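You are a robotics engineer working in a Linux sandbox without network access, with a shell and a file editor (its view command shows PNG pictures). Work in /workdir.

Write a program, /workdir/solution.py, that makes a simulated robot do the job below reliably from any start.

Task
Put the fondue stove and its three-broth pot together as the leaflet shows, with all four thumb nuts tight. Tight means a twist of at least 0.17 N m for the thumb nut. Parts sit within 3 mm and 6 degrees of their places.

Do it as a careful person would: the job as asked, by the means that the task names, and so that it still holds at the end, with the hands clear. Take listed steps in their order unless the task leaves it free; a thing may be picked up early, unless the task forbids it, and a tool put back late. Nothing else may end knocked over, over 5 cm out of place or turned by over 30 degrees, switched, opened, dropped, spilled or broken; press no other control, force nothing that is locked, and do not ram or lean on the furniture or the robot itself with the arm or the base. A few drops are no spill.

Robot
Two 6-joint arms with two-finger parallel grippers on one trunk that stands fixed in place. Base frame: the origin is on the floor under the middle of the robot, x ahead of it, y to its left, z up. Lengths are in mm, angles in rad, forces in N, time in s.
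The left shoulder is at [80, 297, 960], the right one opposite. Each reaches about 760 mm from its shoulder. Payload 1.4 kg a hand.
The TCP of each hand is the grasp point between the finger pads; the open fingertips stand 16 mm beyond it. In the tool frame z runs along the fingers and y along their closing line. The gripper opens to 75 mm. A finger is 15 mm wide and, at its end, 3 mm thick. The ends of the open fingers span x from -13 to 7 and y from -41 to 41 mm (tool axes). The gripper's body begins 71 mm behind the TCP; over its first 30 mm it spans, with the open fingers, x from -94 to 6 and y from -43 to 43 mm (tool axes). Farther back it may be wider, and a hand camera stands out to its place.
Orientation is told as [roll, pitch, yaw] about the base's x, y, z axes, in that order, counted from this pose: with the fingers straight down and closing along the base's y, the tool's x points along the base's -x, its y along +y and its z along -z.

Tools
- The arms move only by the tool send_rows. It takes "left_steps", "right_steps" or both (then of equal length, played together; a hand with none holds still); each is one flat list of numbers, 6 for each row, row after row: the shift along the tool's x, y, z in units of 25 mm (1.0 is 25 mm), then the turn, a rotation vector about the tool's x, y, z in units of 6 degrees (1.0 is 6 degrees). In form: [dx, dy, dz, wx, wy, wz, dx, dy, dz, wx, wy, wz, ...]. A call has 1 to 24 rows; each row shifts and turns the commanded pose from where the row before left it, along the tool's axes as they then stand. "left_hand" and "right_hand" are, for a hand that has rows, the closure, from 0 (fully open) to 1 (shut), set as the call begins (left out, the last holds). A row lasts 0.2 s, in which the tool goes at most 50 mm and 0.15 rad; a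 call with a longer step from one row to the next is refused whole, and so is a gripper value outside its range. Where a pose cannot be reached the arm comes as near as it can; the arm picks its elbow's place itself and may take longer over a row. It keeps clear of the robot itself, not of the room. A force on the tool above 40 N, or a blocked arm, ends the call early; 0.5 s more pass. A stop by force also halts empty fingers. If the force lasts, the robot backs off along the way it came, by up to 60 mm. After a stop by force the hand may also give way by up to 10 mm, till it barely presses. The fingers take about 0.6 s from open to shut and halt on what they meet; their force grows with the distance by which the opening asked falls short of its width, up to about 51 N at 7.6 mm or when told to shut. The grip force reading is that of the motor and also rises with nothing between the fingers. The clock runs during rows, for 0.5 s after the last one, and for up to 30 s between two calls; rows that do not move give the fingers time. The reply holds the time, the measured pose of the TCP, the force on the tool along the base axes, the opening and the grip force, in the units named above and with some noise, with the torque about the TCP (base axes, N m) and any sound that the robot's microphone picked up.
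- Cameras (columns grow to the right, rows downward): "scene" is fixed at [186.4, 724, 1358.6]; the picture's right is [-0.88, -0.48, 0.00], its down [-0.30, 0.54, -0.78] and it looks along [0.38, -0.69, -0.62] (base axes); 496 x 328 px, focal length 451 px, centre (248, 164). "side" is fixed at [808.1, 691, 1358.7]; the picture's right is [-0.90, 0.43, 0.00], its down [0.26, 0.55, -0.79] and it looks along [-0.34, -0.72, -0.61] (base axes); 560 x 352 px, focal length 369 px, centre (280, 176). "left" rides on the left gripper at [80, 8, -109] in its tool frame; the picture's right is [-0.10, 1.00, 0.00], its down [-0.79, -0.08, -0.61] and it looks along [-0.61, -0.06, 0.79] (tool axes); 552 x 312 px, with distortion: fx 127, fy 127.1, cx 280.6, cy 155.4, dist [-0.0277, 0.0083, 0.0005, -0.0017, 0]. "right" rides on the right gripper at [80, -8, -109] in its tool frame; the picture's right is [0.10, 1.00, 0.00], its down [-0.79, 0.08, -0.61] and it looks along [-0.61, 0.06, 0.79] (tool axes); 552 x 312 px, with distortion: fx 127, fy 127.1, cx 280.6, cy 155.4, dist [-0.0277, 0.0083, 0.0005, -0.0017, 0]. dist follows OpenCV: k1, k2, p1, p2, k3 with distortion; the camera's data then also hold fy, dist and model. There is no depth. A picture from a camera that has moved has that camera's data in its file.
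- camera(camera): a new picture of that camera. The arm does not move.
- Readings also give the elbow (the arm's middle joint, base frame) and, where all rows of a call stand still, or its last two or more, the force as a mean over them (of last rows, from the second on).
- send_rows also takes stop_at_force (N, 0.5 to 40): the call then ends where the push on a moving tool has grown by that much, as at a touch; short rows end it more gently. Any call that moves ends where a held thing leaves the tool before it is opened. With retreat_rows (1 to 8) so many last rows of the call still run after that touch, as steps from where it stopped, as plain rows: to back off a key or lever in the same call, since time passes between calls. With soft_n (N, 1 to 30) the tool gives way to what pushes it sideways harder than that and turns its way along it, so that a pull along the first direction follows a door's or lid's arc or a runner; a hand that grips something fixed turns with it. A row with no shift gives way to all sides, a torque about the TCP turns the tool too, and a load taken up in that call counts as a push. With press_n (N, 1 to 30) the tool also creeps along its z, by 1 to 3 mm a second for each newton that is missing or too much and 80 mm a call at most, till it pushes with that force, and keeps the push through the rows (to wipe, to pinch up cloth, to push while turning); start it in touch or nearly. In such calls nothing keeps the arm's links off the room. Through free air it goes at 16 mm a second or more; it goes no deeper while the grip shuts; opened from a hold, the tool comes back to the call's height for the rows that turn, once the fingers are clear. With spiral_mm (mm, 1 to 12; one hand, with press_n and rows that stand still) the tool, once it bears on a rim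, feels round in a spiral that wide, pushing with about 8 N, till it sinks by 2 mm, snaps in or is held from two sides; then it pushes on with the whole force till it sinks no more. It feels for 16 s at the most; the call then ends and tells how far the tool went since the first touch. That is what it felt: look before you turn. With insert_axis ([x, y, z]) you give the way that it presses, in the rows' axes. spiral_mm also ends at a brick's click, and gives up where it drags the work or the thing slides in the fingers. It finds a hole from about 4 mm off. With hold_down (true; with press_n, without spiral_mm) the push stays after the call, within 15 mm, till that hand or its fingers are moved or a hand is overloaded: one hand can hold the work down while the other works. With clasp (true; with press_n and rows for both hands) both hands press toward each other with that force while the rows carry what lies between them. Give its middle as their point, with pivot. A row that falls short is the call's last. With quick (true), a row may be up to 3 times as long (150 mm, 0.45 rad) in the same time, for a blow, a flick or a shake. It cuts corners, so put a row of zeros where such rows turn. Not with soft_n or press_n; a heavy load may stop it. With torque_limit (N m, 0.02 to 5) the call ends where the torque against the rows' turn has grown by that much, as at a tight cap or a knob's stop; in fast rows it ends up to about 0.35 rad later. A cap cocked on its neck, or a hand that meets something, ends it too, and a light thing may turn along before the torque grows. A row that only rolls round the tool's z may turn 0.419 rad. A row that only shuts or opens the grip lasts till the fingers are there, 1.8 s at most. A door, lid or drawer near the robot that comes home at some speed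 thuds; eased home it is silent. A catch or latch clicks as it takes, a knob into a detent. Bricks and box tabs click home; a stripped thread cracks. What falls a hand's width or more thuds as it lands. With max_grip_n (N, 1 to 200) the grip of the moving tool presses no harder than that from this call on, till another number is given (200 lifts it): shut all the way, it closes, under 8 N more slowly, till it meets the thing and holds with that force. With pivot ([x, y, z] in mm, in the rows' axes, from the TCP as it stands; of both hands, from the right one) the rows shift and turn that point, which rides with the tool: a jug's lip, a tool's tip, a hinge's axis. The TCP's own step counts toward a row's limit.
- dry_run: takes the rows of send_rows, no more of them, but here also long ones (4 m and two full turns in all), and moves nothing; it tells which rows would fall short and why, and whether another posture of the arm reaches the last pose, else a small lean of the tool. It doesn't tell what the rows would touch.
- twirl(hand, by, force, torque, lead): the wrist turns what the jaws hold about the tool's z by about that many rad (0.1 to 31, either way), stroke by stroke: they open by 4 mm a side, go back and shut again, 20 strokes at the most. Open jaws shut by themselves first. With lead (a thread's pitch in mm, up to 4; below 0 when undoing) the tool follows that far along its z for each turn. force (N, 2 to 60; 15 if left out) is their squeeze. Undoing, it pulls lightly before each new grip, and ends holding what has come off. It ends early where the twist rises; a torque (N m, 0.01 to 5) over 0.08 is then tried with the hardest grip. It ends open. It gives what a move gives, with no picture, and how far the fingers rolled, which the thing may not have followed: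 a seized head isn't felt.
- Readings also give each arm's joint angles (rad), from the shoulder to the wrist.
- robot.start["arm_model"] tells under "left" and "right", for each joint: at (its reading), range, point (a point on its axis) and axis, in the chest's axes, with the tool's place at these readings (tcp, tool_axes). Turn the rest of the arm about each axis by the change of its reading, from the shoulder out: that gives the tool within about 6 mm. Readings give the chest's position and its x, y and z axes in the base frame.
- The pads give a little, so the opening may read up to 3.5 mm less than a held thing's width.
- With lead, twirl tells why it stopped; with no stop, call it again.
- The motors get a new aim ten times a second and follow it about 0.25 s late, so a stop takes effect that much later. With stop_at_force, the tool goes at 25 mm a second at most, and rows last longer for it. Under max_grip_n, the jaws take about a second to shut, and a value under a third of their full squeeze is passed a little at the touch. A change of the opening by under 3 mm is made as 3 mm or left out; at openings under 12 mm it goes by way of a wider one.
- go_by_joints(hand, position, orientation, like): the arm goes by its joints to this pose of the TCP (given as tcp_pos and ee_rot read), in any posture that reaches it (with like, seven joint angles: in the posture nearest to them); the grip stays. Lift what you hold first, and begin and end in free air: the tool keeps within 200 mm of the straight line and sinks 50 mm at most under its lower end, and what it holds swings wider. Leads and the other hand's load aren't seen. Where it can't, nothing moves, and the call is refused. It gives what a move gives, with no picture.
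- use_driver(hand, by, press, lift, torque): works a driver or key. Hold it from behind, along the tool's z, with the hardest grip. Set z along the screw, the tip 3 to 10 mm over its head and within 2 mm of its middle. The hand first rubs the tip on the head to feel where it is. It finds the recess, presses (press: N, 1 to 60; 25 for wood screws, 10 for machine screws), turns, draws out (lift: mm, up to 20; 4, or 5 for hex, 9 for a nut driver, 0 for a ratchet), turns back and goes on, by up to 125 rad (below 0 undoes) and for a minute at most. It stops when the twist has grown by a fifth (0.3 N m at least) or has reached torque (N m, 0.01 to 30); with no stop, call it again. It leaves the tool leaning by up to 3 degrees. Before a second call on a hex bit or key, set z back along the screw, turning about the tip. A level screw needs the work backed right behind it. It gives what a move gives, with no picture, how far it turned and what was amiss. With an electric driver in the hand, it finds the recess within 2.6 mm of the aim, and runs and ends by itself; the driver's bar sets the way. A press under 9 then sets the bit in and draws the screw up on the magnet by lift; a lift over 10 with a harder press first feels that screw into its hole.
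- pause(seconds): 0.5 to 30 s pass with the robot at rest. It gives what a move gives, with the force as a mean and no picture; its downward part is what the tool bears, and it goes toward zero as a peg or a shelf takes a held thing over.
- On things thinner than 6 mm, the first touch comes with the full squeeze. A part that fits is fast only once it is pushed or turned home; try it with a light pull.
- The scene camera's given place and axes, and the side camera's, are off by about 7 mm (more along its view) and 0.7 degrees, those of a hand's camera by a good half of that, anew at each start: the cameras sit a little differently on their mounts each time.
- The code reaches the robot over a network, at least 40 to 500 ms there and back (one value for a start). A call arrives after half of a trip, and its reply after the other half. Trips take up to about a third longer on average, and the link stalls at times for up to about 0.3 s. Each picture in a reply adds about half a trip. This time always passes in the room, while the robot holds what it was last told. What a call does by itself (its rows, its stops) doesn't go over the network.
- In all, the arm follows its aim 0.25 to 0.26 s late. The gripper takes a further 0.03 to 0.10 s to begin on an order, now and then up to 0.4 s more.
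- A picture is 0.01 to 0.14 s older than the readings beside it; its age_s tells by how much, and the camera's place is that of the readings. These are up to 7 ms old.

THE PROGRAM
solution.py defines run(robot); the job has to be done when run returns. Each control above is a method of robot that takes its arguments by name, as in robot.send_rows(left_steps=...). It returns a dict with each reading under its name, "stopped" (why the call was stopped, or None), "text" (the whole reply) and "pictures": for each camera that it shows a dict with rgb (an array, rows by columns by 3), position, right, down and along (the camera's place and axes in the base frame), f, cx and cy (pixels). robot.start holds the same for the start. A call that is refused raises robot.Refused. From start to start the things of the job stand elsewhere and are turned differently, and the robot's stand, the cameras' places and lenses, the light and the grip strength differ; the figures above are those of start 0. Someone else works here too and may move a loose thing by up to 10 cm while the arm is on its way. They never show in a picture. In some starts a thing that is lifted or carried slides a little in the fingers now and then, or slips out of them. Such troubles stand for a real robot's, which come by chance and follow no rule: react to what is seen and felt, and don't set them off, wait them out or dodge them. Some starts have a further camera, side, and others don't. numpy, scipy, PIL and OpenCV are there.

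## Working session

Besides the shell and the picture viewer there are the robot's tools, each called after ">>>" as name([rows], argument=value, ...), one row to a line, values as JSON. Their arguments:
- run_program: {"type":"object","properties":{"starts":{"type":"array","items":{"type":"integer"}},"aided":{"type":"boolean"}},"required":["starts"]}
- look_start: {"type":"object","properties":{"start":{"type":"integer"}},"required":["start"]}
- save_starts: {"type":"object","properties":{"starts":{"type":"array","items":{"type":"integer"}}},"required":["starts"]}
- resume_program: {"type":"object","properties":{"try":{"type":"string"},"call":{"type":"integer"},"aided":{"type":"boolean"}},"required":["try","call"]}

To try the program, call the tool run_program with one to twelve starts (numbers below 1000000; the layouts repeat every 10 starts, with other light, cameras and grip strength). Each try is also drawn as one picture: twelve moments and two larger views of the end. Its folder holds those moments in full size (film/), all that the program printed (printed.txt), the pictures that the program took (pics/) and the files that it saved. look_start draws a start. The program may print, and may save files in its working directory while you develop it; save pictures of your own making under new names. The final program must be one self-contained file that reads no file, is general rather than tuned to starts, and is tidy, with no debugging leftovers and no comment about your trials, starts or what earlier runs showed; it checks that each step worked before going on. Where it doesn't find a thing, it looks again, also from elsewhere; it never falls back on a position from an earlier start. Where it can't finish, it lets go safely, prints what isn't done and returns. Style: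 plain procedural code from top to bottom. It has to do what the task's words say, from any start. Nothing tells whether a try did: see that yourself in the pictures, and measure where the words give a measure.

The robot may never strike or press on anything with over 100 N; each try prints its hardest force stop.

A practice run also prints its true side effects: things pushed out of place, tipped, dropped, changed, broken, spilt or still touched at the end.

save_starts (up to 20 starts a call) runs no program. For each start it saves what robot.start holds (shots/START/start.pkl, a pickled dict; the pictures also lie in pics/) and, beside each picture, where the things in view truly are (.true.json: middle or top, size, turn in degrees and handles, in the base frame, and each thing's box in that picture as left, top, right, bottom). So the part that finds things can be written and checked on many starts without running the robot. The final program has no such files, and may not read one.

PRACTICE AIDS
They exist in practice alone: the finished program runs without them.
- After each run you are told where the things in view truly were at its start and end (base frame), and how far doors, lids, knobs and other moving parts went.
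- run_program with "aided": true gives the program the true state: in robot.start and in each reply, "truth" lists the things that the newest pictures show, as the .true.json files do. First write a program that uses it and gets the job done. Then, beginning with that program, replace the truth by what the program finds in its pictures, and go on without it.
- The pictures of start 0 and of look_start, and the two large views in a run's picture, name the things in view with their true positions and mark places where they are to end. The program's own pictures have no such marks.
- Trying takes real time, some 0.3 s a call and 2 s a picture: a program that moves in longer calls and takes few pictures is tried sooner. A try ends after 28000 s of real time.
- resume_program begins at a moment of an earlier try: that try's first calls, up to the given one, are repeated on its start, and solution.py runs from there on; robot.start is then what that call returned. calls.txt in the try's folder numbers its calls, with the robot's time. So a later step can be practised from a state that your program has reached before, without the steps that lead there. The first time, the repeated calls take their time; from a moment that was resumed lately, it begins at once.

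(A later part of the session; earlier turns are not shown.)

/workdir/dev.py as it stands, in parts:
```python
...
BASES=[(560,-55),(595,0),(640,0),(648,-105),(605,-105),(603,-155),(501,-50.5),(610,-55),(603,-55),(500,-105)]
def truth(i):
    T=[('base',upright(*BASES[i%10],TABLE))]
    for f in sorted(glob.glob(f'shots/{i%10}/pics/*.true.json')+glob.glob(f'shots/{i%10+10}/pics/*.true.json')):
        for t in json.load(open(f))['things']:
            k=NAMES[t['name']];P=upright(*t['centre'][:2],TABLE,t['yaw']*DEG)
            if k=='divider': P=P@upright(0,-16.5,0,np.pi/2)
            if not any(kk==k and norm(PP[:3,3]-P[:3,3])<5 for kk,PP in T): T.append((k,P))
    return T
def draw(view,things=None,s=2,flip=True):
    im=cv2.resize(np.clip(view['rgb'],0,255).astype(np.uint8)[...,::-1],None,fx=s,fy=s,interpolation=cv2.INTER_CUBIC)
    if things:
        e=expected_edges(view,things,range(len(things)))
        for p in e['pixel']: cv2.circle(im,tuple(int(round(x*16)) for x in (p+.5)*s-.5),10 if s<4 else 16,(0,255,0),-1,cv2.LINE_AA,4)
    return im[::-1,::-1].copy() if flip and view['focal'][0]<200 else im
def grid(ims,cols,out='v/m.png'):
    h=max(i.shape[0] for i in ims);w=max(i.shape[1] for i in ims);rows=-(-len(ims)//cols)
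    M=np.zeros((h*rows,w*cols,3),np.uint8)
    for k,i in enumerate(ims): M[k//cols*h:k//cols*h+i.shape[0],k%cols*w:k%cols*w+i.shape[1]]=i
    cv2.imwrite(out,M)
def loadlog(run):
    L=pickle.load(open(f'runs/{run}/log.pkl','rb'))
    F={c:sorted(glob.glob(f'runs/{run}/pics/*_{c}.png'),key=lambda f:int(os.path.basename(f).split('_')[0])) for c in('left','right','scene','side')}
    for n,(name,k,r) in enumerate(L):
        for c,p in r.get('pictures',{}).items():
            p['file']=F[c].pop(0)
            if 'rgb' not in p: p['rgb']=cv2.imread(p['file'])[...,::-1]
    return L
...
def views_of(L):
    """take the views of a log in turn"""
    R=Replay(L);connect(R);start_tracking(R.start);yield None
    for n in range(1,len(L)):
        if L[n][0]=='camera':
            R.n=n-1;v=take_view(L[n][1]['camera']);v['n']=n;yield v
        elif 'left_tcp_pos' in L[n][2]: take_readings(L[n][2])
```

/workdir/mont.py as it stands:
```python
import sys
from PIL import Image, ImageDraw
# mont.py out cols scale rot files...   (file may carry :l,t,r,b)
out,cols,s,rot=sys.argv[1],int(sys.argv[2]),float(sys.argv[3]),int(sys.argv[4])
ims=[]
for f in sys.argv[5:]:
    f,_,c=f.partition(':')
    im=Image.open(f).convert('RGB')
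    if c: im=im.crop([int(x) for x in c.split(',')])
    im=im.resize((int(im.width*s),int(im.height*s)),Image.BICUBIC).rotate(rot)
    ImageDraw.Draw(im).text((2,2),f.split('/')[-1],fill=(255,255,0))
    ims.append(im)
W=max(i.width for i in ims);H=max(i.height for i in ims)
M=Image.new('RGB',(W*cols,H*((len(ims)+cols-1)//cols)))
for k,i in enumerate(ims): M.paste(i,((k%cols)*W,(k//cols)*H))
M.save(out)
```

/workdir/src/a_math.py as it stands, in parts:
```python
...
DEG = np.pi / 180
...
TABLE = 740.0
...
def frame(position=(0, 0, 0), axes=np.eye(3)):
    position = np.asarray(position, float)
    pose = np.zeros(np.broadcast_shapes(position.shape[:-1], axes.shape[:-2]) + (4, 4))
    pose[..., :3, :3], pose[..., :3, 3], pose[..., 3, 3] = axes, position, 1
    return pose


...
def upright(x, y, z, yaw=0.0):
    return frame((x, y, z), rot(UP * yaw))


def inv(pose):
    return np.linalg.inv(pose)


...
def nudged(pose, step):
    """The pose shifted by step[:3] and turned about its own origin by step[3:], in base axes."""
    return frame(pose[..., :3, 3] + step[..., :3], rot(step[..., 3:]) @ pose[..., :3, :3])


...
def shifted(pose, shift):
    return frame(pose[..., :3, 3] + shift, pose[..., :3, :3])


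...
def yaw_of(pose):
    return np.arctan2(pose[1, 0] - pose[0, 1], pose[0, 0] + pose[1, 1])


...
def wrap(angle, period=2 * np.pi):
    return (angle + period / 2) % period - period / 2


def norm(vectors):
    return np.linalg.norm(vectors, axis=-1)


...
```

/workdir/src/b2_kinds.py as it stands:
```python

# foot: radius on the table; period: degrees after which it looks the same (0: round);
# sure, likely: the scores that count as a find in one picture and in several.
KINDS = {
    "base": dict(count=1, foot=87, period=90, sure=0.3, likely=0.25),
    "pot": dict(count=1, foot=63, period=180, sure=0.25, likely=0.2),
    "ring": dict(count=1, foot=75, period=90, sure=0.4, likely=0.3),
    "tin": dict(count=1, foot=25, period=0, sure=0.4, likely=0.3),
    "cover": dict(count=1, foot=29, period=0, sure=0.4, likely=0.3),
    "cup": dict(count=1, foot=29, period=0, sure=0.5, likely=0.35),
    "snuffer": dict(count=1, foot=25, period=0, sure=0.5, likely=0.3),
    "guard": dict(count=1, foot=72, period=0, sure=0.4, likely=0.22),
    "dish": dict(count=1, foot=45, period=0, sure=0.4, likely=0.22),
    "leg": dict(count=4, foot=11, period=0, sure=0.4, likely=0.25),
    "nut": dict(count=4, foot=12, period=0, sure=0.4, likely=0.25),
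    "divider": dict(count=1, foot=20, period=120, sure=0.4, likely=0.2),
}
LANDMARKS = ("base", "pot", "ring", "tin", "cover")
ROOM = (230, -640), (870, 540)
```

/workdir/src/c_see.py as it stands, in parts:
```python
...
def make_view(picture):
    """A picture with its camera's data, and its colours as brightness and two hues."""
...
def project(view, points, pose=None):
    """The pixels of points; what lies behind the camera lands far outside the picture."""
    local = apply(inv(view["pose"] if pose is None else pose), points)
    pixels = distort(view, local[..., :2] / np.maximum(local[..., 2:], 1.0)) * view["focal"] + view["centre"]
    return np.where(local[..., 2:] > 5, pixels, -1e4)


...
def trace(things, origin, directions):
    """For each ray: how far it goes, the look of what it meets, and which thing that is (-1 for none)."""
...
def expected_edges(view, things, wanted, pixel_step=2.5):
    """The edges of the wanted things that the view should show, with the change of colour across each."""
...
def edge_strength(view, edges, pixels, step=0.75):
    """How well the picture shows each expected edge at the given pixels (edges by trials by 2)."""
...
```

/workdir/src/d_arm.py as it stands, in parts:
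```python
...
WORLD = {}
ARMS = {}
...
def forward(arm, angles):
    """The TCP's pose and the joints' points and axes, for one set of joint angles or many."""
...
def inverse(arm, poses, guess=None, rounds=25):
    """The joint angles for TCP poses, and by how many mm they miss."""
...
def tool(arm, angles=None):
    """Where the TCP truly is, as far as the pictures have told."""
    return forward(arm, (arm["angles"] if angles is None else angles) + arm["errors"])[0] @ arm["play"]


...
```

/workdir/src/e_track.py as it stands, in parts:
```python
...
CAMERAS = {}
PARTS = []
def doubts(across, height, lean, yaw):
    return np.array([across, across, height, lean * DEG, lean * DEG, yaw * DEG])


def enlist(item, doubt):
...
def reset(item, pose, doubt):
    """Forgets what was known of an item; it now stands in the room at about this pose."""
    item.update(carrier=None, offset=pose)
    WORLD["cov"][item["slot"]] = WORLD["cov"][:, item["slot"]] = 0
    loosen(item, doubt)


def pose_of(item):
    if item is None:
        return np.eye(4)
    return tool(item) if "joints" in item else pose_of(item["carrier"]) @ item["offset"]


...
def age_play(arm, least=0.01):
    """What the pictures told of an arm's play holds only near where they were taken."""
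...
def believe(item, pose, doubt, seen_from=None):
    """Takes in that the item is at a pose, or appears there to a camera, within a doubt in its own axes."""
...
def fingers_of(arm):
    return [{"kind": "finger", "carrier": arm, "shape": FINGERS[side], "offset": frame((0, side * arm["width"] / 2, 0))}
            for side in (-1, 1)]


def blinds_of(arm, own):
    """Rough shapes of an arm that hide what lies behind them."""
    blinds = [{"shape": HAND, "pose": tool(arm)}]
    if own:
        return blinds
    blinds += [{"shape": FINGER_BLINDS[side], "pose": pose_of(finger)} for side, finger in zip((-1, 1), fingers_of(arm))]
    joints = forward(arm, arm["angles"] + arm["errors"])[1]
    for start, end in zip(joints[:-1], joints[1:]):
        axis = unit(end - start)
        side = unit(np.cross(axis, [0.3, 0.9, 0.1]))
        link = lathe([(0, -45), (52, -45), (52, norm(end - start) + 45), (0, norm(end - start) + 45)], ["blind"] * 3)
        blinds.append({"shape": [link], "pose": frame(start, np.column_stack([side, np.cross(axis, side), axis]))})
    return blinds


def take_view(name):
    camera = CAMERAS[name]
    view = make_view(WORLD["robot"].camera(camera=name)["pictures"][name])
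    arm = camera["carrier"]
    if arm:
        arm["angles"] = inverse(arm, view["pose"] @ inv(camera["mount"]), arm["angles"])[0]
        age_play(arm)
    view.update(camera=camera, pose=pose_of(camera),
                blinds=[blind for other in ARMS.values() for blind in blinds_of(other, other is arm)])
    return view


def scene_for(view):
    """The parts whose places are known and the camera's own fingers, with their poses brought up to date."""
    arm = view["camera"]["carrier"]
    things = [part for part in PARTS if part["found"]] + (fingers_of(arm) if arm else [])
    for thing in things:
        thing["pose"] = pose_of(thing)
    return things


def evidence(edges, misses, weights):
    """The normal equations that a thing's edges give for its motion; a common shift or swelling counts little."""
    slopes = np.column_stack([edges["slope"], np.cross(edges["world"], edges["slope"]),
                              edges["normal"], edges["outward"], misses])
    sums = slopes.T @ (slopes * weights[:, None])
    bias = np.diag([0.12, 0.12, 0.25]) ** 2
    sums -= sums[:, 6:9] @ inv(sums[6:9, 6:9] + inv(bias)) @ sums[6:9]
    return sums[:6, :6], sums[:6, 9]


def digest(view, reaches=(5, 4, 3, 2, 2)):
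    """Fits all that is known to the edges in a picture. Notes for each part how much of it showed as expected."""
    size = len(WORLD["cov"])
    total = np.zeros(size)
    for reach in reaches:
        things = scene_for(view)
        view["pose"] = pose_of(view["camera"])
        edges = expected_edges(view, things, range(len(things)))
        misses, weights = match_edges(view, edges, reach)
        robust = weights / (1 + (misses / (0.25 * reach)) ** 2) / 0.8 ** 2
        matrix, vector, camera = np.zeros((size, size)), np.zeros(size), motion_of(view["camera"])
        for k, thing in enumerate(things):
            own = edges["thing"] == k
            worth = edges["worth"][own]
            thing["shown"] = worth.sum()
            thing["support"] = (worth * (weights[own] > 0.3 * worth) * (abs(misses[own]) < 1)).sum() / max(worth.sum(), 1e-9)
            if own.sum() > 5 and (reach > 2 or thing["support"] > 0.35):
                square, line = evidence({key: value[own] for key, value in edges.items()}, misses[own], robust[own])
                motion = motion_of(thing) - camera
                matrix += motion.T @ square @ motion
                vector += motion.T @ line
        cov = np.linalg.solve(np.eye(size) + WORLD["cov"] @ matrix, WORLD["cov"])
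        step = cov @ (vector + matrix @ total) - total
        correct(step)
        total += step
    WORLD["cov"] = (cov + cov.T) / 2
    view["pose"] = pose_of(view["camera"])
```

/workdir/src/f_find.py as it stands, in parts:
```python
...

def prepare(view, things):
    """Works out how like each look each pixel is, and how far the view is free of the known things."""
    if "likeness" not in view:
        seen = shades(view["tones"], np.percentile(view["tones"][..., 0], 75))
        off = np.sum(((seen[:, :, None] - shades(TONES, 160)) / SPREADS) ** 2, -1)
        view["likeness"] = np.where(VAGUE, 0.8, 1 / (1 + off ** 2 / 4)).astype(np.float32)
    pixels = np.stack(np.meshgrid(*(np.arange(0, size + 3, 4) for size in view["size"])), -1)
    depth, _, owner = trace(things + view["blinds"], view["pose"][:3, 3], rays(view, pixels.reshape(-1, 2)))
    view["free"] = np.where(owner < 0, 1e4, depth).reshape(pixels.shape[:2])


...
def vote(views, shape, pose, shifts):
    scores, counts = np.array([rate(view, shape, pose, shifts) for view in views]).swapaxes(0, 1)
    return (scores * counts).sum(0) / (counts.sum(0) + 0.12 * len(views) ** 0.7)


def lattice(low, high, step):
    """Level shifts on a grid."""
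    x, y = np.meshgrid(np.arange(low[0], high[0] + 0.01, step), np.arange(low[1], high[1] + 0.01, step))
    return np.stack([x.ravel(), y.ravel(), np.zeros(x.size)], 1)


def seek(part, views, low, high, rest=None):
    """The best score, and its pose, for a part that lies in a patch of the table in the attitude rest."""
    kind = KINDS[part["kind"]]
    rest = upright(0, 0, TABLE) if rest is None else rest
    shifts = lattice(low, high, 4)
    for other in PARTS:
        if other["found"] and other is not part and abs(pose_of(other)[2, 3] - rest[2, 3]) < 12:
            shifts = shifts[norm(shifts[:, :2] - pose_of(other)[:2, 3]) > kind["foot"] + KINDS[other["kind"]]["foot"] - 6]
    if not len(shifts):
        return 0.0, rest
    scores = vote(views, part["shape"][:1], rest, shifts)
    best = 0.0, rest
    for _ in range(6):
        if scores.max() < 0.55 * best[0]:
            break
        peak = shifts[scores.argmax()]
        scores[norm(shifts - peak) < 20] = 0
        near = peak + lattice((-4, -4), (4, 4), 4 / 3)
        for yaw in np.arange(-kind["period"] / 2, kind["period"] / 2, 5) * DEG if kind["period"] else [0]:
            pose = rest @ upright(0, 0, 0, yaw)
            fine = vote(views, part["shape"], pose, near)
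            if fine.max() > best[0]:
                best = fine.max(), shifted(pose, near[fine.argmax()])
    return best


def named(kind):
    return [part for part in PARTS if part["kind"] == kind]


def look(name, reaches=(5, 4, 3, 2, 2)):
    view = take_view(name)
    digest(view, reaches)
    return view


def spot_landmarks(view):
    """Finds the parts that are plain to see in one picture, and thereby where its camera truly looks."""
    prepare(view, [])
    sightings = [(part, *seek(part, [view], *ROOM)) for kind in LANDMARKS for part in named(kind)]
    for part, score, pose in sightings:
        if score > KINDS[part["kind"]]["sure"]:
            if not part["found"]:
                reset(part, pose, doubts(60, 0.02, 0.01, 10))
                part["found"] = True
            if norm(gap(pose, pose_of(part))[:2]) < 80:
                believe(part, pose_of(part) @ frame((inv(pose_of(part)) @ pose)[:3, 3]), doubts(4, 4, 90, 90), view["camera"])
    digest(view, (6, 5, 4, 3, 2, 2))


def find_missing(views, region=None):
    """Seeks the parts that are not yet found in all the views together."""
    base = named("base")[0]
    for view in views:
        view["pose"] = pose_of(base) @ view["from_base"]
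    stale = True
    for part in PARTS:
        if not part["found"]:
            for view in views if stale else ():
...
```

```bash
cd /workdir && export OMP_NUM_THREADS=1 OPENBLAS_NUM_THREADS=1 && python - <<'E'
import re
s=open('src/f_find.py').read()
s=s[:s.index('def named(kind):')]
s+='''def named(kind):
    return [part for part in PARTS if part["kind"] == kind]


def align(view):
    """Turns a camera's believed pose by some degrees, until the known parts fall on their images."""
    parts = [thing for thing in scene_for(view) if thing["kind"] != "finger"]
    edges = expected_edges(view, parts, range(len(parts)), 5)
    edges = {key: value[edges["worth"] == 1] for key, value in edges.items()}
    steps = np.arange(-7, 8) * DEG
    turns = np.array([(0, 0, 0, x, y, z) for x in steps for y in steps for z in steps])
    poses = nudged(view["pose"], turns[norm(turns) < 8 * DEG])
    pixels = np.stack([project(view, edges["world"], pose) for pose in poses], 1)
    best = poses[np.clip(edge_strength(view, edges, pixels, 2.0), 0, 0.4).sum(0).argmax()]
    believe(view["camera"], best, doubts(8, 8, 1.5, 1.5))
    view["pose"] = pose_of(view["camera"])


def find(parts, views, least, low=ROOM[0], high=ROOM[1]):
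    """Seeks parts on a patch of the table in all the views together; the plainest find is taken first."""
    for part in parts:
        part["found"] = False
    for view in views:
        prepare(view, scene_for(view))
    for part in parts:
        part["score"], pose = seek(part, views, low, high)
        if part["score"] > KINDS[part["kind"]][least]:
            reset(part, pose, doubts(3, 0.02, 0.01, 3))
            part["found"] = True
            for view in views:
                prepare(view, scene_for(view))
'''
open('src/f_find.py','w').write(s)
E
cat > t10.py <<'E'
exec(open('dev.py').read())
BASES[:]=[(551,-50),(601,0),(651,0),(651,-100),(601,-100),(601,-150),(501,-50),(601,-50),(601,-50),(501,-100)]
def report(T):
    o=''
    for p in PARTS:
        if 'score' not in p: continue
        if not p['found']: o+=f"{p['kind'][:3]} {p['score']*100:.0f}- ";continue
        P=pose_of(p);k,Q=min([t for t in T if t[0]==p['kind']],key=lambda t:norm(t[1][:2,3]-P[:2,3]));d=norm(P[:2,3]-Q[:2,3])
        o+=f"{p['kind'][:3]} {p['score']*100:.0f}"+('!' if d>25 else '')+(f",{wrap(yaw_of(P)-yaw_of(Q),KINDS[k]['period']*DEG)/DEG:.0f}d " if KINDS[k]['period'] else ' ')
    return o
if __name__=='__main__':
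  ims=[]
  for i in map(int,sys.argv[1:]):
    L=loadlog(f'007_start1{i}');g=views_of(L);next(g);T=truth(i);t0=time.time()
    for k,d in KINDS.items():
        for _ in range(d['count']): PARTS.append(enlist(dict(kind=k,shape=SHAPES[k],carrier=None,offset=np.eye(4),found=False),np.zeros(6)))
    v=next(g);find(PARTS,[v],'likely');print(i,f'{time.time()-t0:.0f}s',report(T),flush=True)
    ims.append(draw(v,scene_for(v),1.2))
  grid(ims,3,f'v/m{sys.argv[1]}.png')
E
python t10.py 0 1 2 3 4 > v/a.txt 2>&1 & python t10.py 5 6 7 8 9 > v/b.txt 2>&1; wait; cat v/a.txt v/b.txt
```

```text
0 8s bas 31,-5d pot 26,-1d rin 47,1d tin 45 cov 51 cup 38 snu 33! gua 25 dis 32 leg 35 leg 32 leg 30! leg 27 nut 25- nut 25- nut 25- nut 25- div 33!,45d 
1 7s bas 48,0d pot 34,0d rin 62,-1d tin 13- cov 36 cup 31- snu 64 gua 29 dis 41 leg 56 leg 55 leg 52 leg 49 nut 63 nut 62 nut 61 nut 58! div 30!,-58d 
2 7s bas 32,5d pot 31,-62d rin 52,0d tin 12- cov 46 cup 46 snu 46 gua 20- dis 23! leg 40 leg 39 leg 38 leg 33! nut 35! nut 33 nut 30! nut 28! div 30!,21d 
3 8s bas 31!,0d pot 18- rin 45!,0d tin 11- cov 43! cup 28- snu 40! gua 20- dis 21- leg 42! leg 42! leg 41! leg 41 nut 37 nut 36! nut 33! nut 31! div 35!,-49d 
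4 7s bas 36,0d pot 33,-1d rin 56,1d tin 45 cov 58 cup 45 snu 41 gua 29 dis 34 leg 49 leg 42 leg 42 leg 39 nut 63! nut 54 nut 44 nut 32 div 46!,-23d 
5 6s bas 34,0d pot 36,3d rin 45,0d tin 49 cov 54 cup 46 snu 33! gua 36 dis 26 leg 37 leg 34 leg 34! leg 27 nut 43 nut 41! nut 24- nut 24- div 36,2d 
6 7s bas 34!,0d pot 32!,-2d rin 52!,-2d tin 41! cov 51 cup 54! snu 36! gua 27! dis 29 leg 37! leg 33 leg 33! leg 29! nut 37! nut 35! nut 30 nut 25- div 30!,41d 
7 7s bas 40,0d pot 35!,1d rin 57,1d tin 50 cov 48 cup 58 snu 69 gua 32! dis 32 leg 53 leg 51 leg 51 leg 50 nut 61 nut 56 nut 49 nut 44! div 30!,-47d 
8 7s bas 27,5d pot 26!,4d rin 48!,2d tin 11- cov 36 cup 27- snu 39 gua 20- dis 24 leg 48 leg 42 leg 42 leg 41 nut 38 nut 36 nut 33 nut 33! div 36!,-8d 
9 8s bas 18- pot 11- rin 47,2d tin 12- cov 20- cup 35 snu 32! gua 26! dis 19- leg 55 leg 54 leg 53 leg 50 nut 59 nut 25! nut 18- nut 18- div 30!,12d 
```

```bash
cd /workdir && python mont.py v/m.png 4 0.9 0 runs/007_start1{1,2,3,4,6,7,8,9}/pics/00[1-9]_scene.png && ls runs/007_start11/pics
```

```text
000_left.json
000_left.png
000_right.json
000_right.png
000_scene.json
000_scene.png
000_side.json
000_side.png
002_scene.json
002_scene.png
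004_left.json
004_left.png
005_right.json
005_right.png
007_left.json
007_left.png
008_right.json
008_right.png
011_left.json
011_left.png
012_right.json
012_right.png
014_left.json
014_left.png
015_right.json
015_right.png
```

View /workdir/v/m.png

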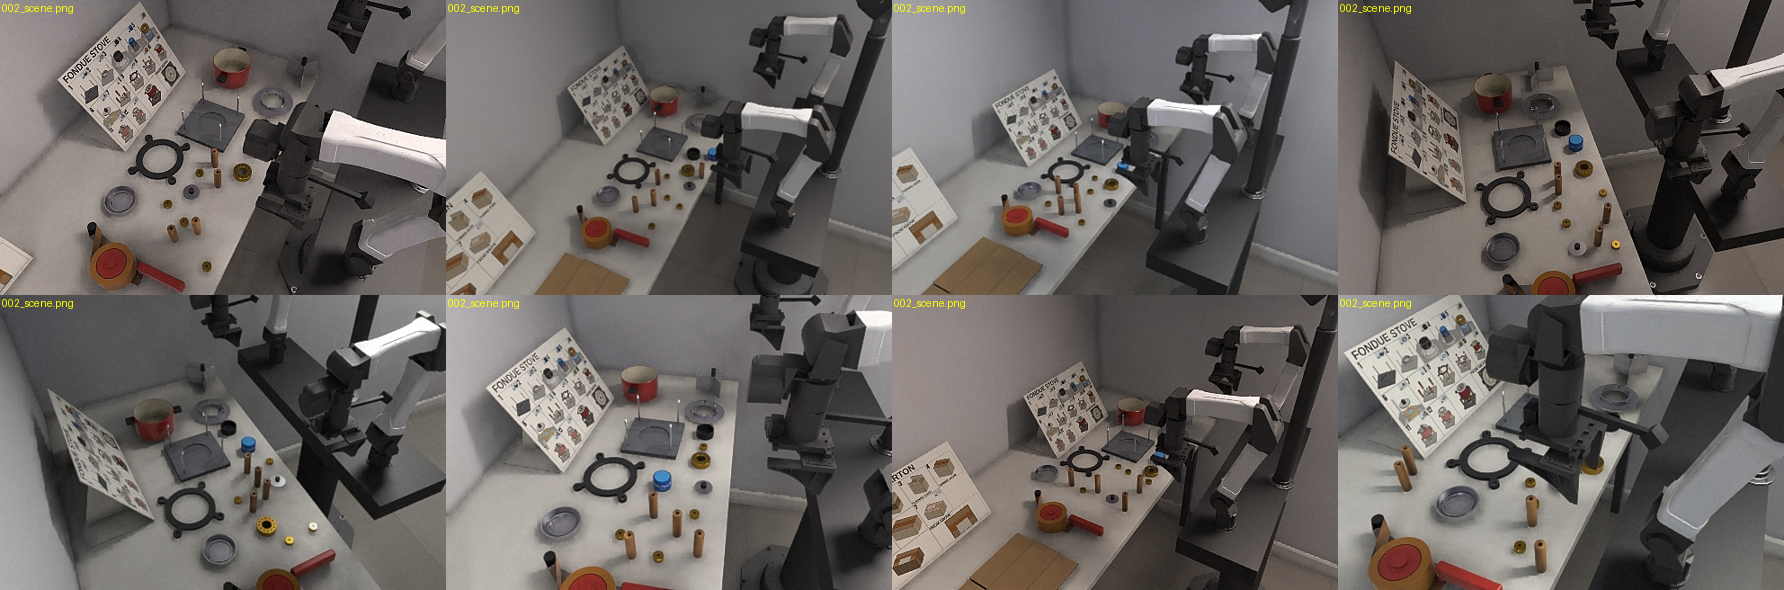

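```bash
cd /workdir && export OMP_NUM_THREADS=1 OPENBLAS_NUM_THREADS=1 && sed -i "s/('!' if d>25 else '')/('!' if d>55 else '')/; s/v=next(g);find(PARTS,\[v\],'likely');print(i,f'{time.time()-t0:.0f}s',report(T),flush=True)/next(g)\n    for _ in 0,1: v=next(g);find(PARTS[:10],[v],'likely');print(i,report(T),flush=True);ims.append(draw(v,scene_for(v),1.1))/; /^    ims.append(draw(v,scene_for(v),1.2))/d; s/grid(ims,3,/grid(ims[:6],3,/" t10.py; python t10.py 0 1 2 3 4 > v/a.txt 2>&1 & python t10.py 5 6 7 8 9 > v/b.txt 2>&1; wait; cat v/a.txt v/b.txt
```

```text
0 bas 60,0d pot 37,-1d rin 78,1d tin 58 cov 51 cup 46 snu 82 gua 35 dis 37 leg 56 
0 bas 55,0d pot 37,-1d rin 46,1d tin 59 cov 45 cup 59 snu 72 gua 40 dis 38! leg 59! 
1 bas 42,0d pot 37!,-5d rin 72,-1d tin 67 cov 63 cup 75 snu 73 gua 35! dis 40 leg 64 
1 bas 37,0d pot 34,-5d rin 30,4d tin 47 cov 37 cup 47 snu 51! gua 41 dis 35! leg 38 
2 bas 41!,5d pot 18- rin 63,5d tin 64 cov 63 cup 74 snu 83 gua 33! dis 28! leg 64 
2 bas 34,0d pot 38,3d rin 30- tin 51 cov 36 cup 40 snu 35! gua 42 dis 25! leg 48 
3 bas 40,0d pot 40!,45d rin 68,0d tin 64 cov 54 cup 76 snu 79 gua 33 dis 34 leg 65 
3 bas 45,-5d pot 48,10d rin 54,5d tin 62 cov 54 cup 76 snu 64 gua 35 dis 31! leg 52 
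4 bas 36!,0d pot 35!,-11d rin 61,1d tin 61 cov 68 cup 63! snu 49! gua 25! dis 24 leg 64 
4 bas 42,0d pot 44,-1d rin 45,1d tin 61 cov 56 cup 60 snu 42! gua 35 dis 25! leg 44 
5 bas 46,-5d pot 43,3d rin 72,0d tin 68 cov 60 cup 71 snu 78 gua 31 dis 41 leg 74 
5 bas 58,0d pot 46,-2d rin 61,0d tin 64 cov 68 cup 80 snu 50 gua 37 dis 26 leg 58 
6 bas 41,0d pot 39!,-7d rin 76,3d tin 64 cov 62 cup 70! snu 69 gua 31! dis 40 leg 58 
6 bas 58,0d pot 34,-7d rin 60,3d tin 62 cov 34 cup 67 snu 50! gua 55 dis 34 leg 41 
7 bas 56,0d pot 37,1d rin 65,-4d tin 61 cov 45 cup 74 snu 82 gua 38! dis 24! leg 58 
7 bas 53,0d pot 45,1d rin 52,-4d tin 63 cov 64 cup 76 snu 74 gua 37 dis 43! leg 54 
8 bas 43,-5d pot 29,9d rin 67,-3d tin 58 cov 46 cup 64 snu 73 gua 37 dis 34 leg 64 
8 bas 49,5d pot 44,-1d rin 46,7d tin 61 cov 56 cup 60 snu 51! gua 44 dis 25 leg 62 
9 bas 50,0d pot 37,-5d rin 75,2d tin 60 cov 43 cup 71 snu 79 gua 33 dis 46 leg 67 
9 bas 41,0d pot 41,0d rin 48,2d tin 52 cov 33 cup 48 snu 57 gua 24! dis 36! leg 44 
```

```bash
cd /workdir && export OMP_NUM_THREADS=1 OPENBLAS_NUM_THREADS=1 && python - <<'E'
s=open('src/e_track.py').read()
a=s.index('def take_view(name):');b=s.index('def evidence(')
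s=s[:a]+'''def take_view(name):
    camera = CAMERAS[name]
    view = make_view(WORLD["robot"].camera(camera=name)["pictures"][name])
    arm = camera["carrier"]
    if arm:
        view["angles"] = arm["angles"] = inverse(arm, view["pose"] @ inv(camera["mount"]), arm["angles"])[0]
        age_play(arm)
    view.update(camera=camera, pose=pose_of(camera), fingers=fingers_of(arm) if arm else [],
                blinds=[blind for other in ARMS.values() for blind in blinds_of(other, other is arm)])
    return view


def move_view(view, pose):
    """Gives a view a better camera pose; what hides things from it goes along."""
    for thing in view["blinds"] + view["fingers"]:
        thing["pose"] = pose @ inv(view["pose"]) @ thing["pose"]
    view["pose"] = pose


def scene_for(view):
    """The parts whose places are known, with their poses brought up to date, and the camera's own fingers."""
    parts = [part for part in PARTS if part["found"]]
    for part in parts:
        part["pose"] = pose_of(part)
    return parts + view["fingers"]


'''+s[b:]
s=s.replace('''    return [{"kind": "finger", "carrier": arm, "shape": FINGERS[side], "offset": frame((0, side * arm["width"] / 2, 0))}
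            for side in (-1, 1)]''','''    offsets = {side: frame((0, side * arm["width"] / 2, 0)) for side in (-1, 1)}
    return [{"kind": "finger", "carrier": arm, "shape": FINGERS[side], "offset": offset, "pose": tool(arm) @ offset}
            for side, offset in offsets.items()]''')
s=s.replace('"pose": pose_of(finger)}','"pose": finger["pose"]}')
s=s.replace('''        things = scene_for(view)
        view["pose"] = pose_of(view["camera"])
''','''        things = scene_for(view)
''').replace('''        total += step
    WORLD["cov"] = (cov + cov.T) / 2
    view["pose"] = pose_of(view["camera"])
''','''        total += step
        move_view(view, pose_of(view["camera"]))
        for finger in view["fingers"]:
            finger["pose"] = pose_of(finger)
    WORLD["cov"] = (cov + cov.T) / 2
''').replace('''        move_view(view, pose_of(view["camera"]))
        for finger in view["fingers"]:
            finger["pose"] = pose_of(finger)
''','''        move_view(view, pose_of(view["camera"]))
''')
s=s.replace('''    for thing in view["blinds"] + view["fingers"]:
        thing["pose"] = pose @ inv(view["pose"]) @ thing["pose"]
''','''    for blind in view["blinds"]:
        blind["pose"] = pose @ inv(view["pose"]) @ blind["pose"]
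    for finger in view["fingers"]:
        finger["pose"] = pose @ inv(view["camera"]["offset"]) @ finger["offset"]
''')
open('src/e_track.py','w').write(s)
s=open('src/f_find.py').read()
s=s.replace('''def prepare(view, things):''','def prepare(view):').replace('trace(things + view["blinds"]','trace(scene_for(view) + view["blinds"]')
a=s.index('def seek(');
s=s[:a]+'''def yaws_of(kind, step):
    return np.arange(-kind["period"] / 2, kind["period"] / 2, step) * DEG if kind["period"] else [0]


def seek(part, views, low, high, rest=None):
    """The best score, and its pose, for a part that lies in a patch of the table in the attitude rest."""
    kind, body = KINDS[part["kind"]], part["shape"][:1]
    rest = upright(0, 0, TABLE) if rest is None else rest
    shifts = lattice(low, high, 4)
    for other in PARTS:
        if other["found"] and abs(pose_of(other)[2, 3] - rest[2, 3]) < 12:
            shifts = shifts[norm(shifts[:, :2] - pose_of(other)[:2, 3]) > kind["foot"] + KINDS[other["kind"]]["foot"] - 6]
    if not len(shifts):
        return 0.0, rest
    scores = np.max([vote(views, body, rest @ upright(0, 0, 0, yaw), shifts)
                     for yaw in ([0] if "profile" in body[0] else yaws_of(kind, 15))], 0)
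    best = 0.0, rest
    for _ in range(5):
        peak, rough = shifts[scores.argmax()], scores.max()
        if rough <= 0.7 * best[0]:
            break
        scores[norm(shifts - peak) < 20] = 0
        near = peak + lattice((-4, -4), (4, 4), 4 / 3)
        rough = vote(views, body, rest, near).max() if "profile" in body[0] else rough
        for yaw in yaws_of(kind, 5):
            pose = rest @ upright(0, 0, 0, yaw)
            fine = (vote(views, part["shape"], pose, near) + rough) / 2
            if fine.max() > best[0]:
                best = fine.max(), shifted(pose, near[fine.argmax()])
    return best


def named(*kinds):
    return [part for kind in kinds for part in PARTS if part["kind"] == kind]


def align(view):
    """Turns a camera's believed pose by some degrees, until the known parts fall on their images."""
    parts = [thing for thing in scene_for(view) if thing["kind"] != "finger"]
    edges = expected_edges(view, parts + view["fingers"], range(len(parts)), 5)
    edges = {key: value[edges["worth"] == 1] for key, value in edges.items()}
    steps = np.arange(-9, 10) * DEG
    turns = np.array([(0, 0, 0, x, y, z) for x in steps for y in steps for z in steps])
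    poses = nudged(view["pose"], turns[norm(turns) < 9.5 * DEG])
    pixels = np.stack([project(view, edges["world"], pose) for pose in poses], 1)
    best = poses[np.clip(edge_strength(view, edges, pixels, 2.0), 0, 0.4).sum(0).argmax()]
    believe(view["camera"], best, doubts(8, 8, 1.5, 1.5), parts[0])
    move_view(view, pose_of(view["camera"]))


def find(parts, views, least="likely", doubt=3, low=ROOM[0], high=ROOM[1]):
    """Seeks parts on a patch of the table in all the views together."""
    for part in parts:
        part["found"] = False
    for part in parts:
        for view in views:
            prepare(view)
        part["score"], pose = seek(part, views, low, high)
        if part["score"] > KINDS[part["kind"]][least]:
            reset(part, pose, doubts(doubt, 0.02, 0.01, 4))
            part["found"] = True


def recall(views):
    """Gives earlier views the camera poses that fit all that is known now."""
    for view in views:
        arm = view["camera"]["carrier"]
        move_view(view, forward(arm, view["angles"] + arm["errors"])[0] @ view["camera"]["offset"])
    return views
'''
open('src/f_find.py','w').write(s)
E
sed -i 's/^BASES=.*/BASES=[(551,-50),(601,0),(651,0),(651,-100),(601,-100),(601,-150),(501,-50),(601,-50),(601,-50),(501,-100)]/' dev.py
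cat > t10.py <<'E'
exec(open('dev.py').read())
def report(T):
    o='';ds=[]
    for p in PARTS:
        P=pose_of(p);k,Q=min([t for t in T if t[0]==p['kind']],key=lambda t:norm(t[1][:2,3]-P[:2,3]));ds.append((P[:2,3]-Q[:2,3],wrap(yaw_of(P)-yaw_of(Q),max(KINDS[k]['period'],1)*DEG)/DEG))
    off=np.median([d for d,y in ds],0);o=f'{off.round()} '
    for p,(d,y) in zip(PARTS,ds):
        d=norm(d-off)
        o+=f"{p['kind'][:2]}{p['score']*100:.0f}"+('-' if not p['found'] else '!' if d>25 else f':{d:.0f}' if d>6 else '')+(f",{y:.0f}d " if KINDS[p['kind']]['period'] else ' ')
    return o
if __name__=='__main__':
  ims=[]
  for i in map(int,sys.argv[1:]):
    L=loadlog(f'007_start1{i}');g=views_of(L);next(g);T=truth(i);t0=time.time()
    for k,d in KINDS.items():
        for _ in range(d['count']): PARTS.append(enlist(dict(kind=k,shape=SHAPES[k],carrier=None,offset=np.eye(4),found=False),np.zeros(6)))
    next(g);V=[];sup=[]
    for n,v in enumerate(g):
        if n==0: find(named('ring','tin','cover','leg','base'),[v],'sure',60)
        elif n==1: align(v)
        digest(v,(7,6,5,4,3,2,2));V.append(v)
        P=[p for p in PARTS if p['found']];sup.append(round(100*np.average([t['support'] for t in P],weights=[t['shown'] for t in P])))
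        if n==1: find([p for p in named('base','pot','cup','guard') if not p['found']],recall(V),'sure',8)
    t1=time.time();find(PARTS,recall(V))
    print(i,f'{t1-t0:.0f}s {time.time()-t1:.0f}s',sup,report(T),flush=True)
E
python - <<'E'
s=open('/workdir/src/b2_kinds.py').read()
s=s.replace('period=90, sure=0.3, likely=0.25','period=90, sure=0.42, likely=0.25').replace('period=180, sure=0.25','period=180, sure=0.33').replace('LANDMARKS = ("base", "pot", "ring", "tin", "cover")\n','')
open('/workdir/src/b2_kinds.py','w').write(s)
E
python t10.py 0 1 2 3 4 > v/a.txt 2>&1 & python t10.py 5 6 7 8 9 > v/b.txt 2>&1; wait; cat v/a.txt v/b.txt
```

```text
0 10s 56s [93, 89, 80, 76, 80, 79, 77, 76] [-1. -1.] ba54,0d po34,-1d ri71,1d ti52 co47 cu48 sn74 gu39 di41 le50 le48 le48 le37 nu56 nu56 nu53 nu51! di40,0d 
1 10s 57s [95, 87, 83, 75, 88, 77, 86, 78] [-5. 11.] ba59,0d po38:12,0d ri71,-1d ti59 co51 cu65:7 sn62 gu42:9 di40:6 le53 le48 le43 le40 nu61! nu58 nu49 nu47 di45:11,2d 
2 13s 52s [94, 91, 88, 78, 86, 77, 89, 81] [-5. 13.] ba53,0d po42:13,3d ri64,0d ti60 co51 cu70 sn65 gu33:7 di36:7 le52 le52 le49 le48 nu59! nu57 nu54 nu49:9 di52:12,1d 
3 9s 53s [91, 87, 84, 86, 88, 93, 91, 94] [-2.  7.] ba61,0d po41,5d ri72,0d ti55 co52 cu73 sn79 gu32 di35 le56 le54 le50 le45 nu54 nu54 nu52 nu50! di48,1d 
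4 13s 56s [93, 89, 88, 89, 86, 89, 91, 92] [-1. 12.] ba52,0d po41:16,4d ri68,1d ti59:6 co51 cu65:8 sn39 gu29:10 di42:7 le52 le48 le48:6 le44 nu58 nu58! nu54 nu50:6 di44:11,2d 
5 10s 56s [94, 88, 91, 88, 87, 92, 95, 92] [-8. -1.] ba56,0d po41,-2d ri70,0d ti60 co51 cu72 sn69 gu32 di36 le58 le57 le55 le54 nu57 nu57 nu57! nu55 di47:8,2d 
6 12s 55s [96, 93, 87, 80, 87, 78, 85, 80] [-3.  2.] ba61,0d po34,-2d ri74,-2d ti59 co46 cu62 sn46 gu42 di43 le47 le45 le45 le44 nu53 nu53 nu52! nu22- di47,1d 
7 10s 54s [90, 88, 82, 74, 89, 89, 77, 77] [-5. -3.] ba60,0d po41:7,1d ri66,1d ti59 co52 cu69 sn81 gu35:7 di43 le48 le47 le47 le41 nu49 nu47! nu45 nu41 di45:7,-2d 
8 9s 52s [91, 91, 89, 91, 85, 87, 91, 92] [6. 0.] ba53,0d po38,-1d ri67,2d ti57 co51 cu62 sn57 gu36 di42 le54 le51 le49 le49 nu51 nu50 nu49! nu49 di47,-3d 
9 10s 54s [91, 89, 87, 85, 91, 79, 91, 90] [6. 2.] ba61,0d po39,0d ri75,2d ti56 co41 cu52 sn55 gu35 di40 le54 le46 le42 le34:12 nu55 nu55 nu49! nu17- di41,-3d 
```

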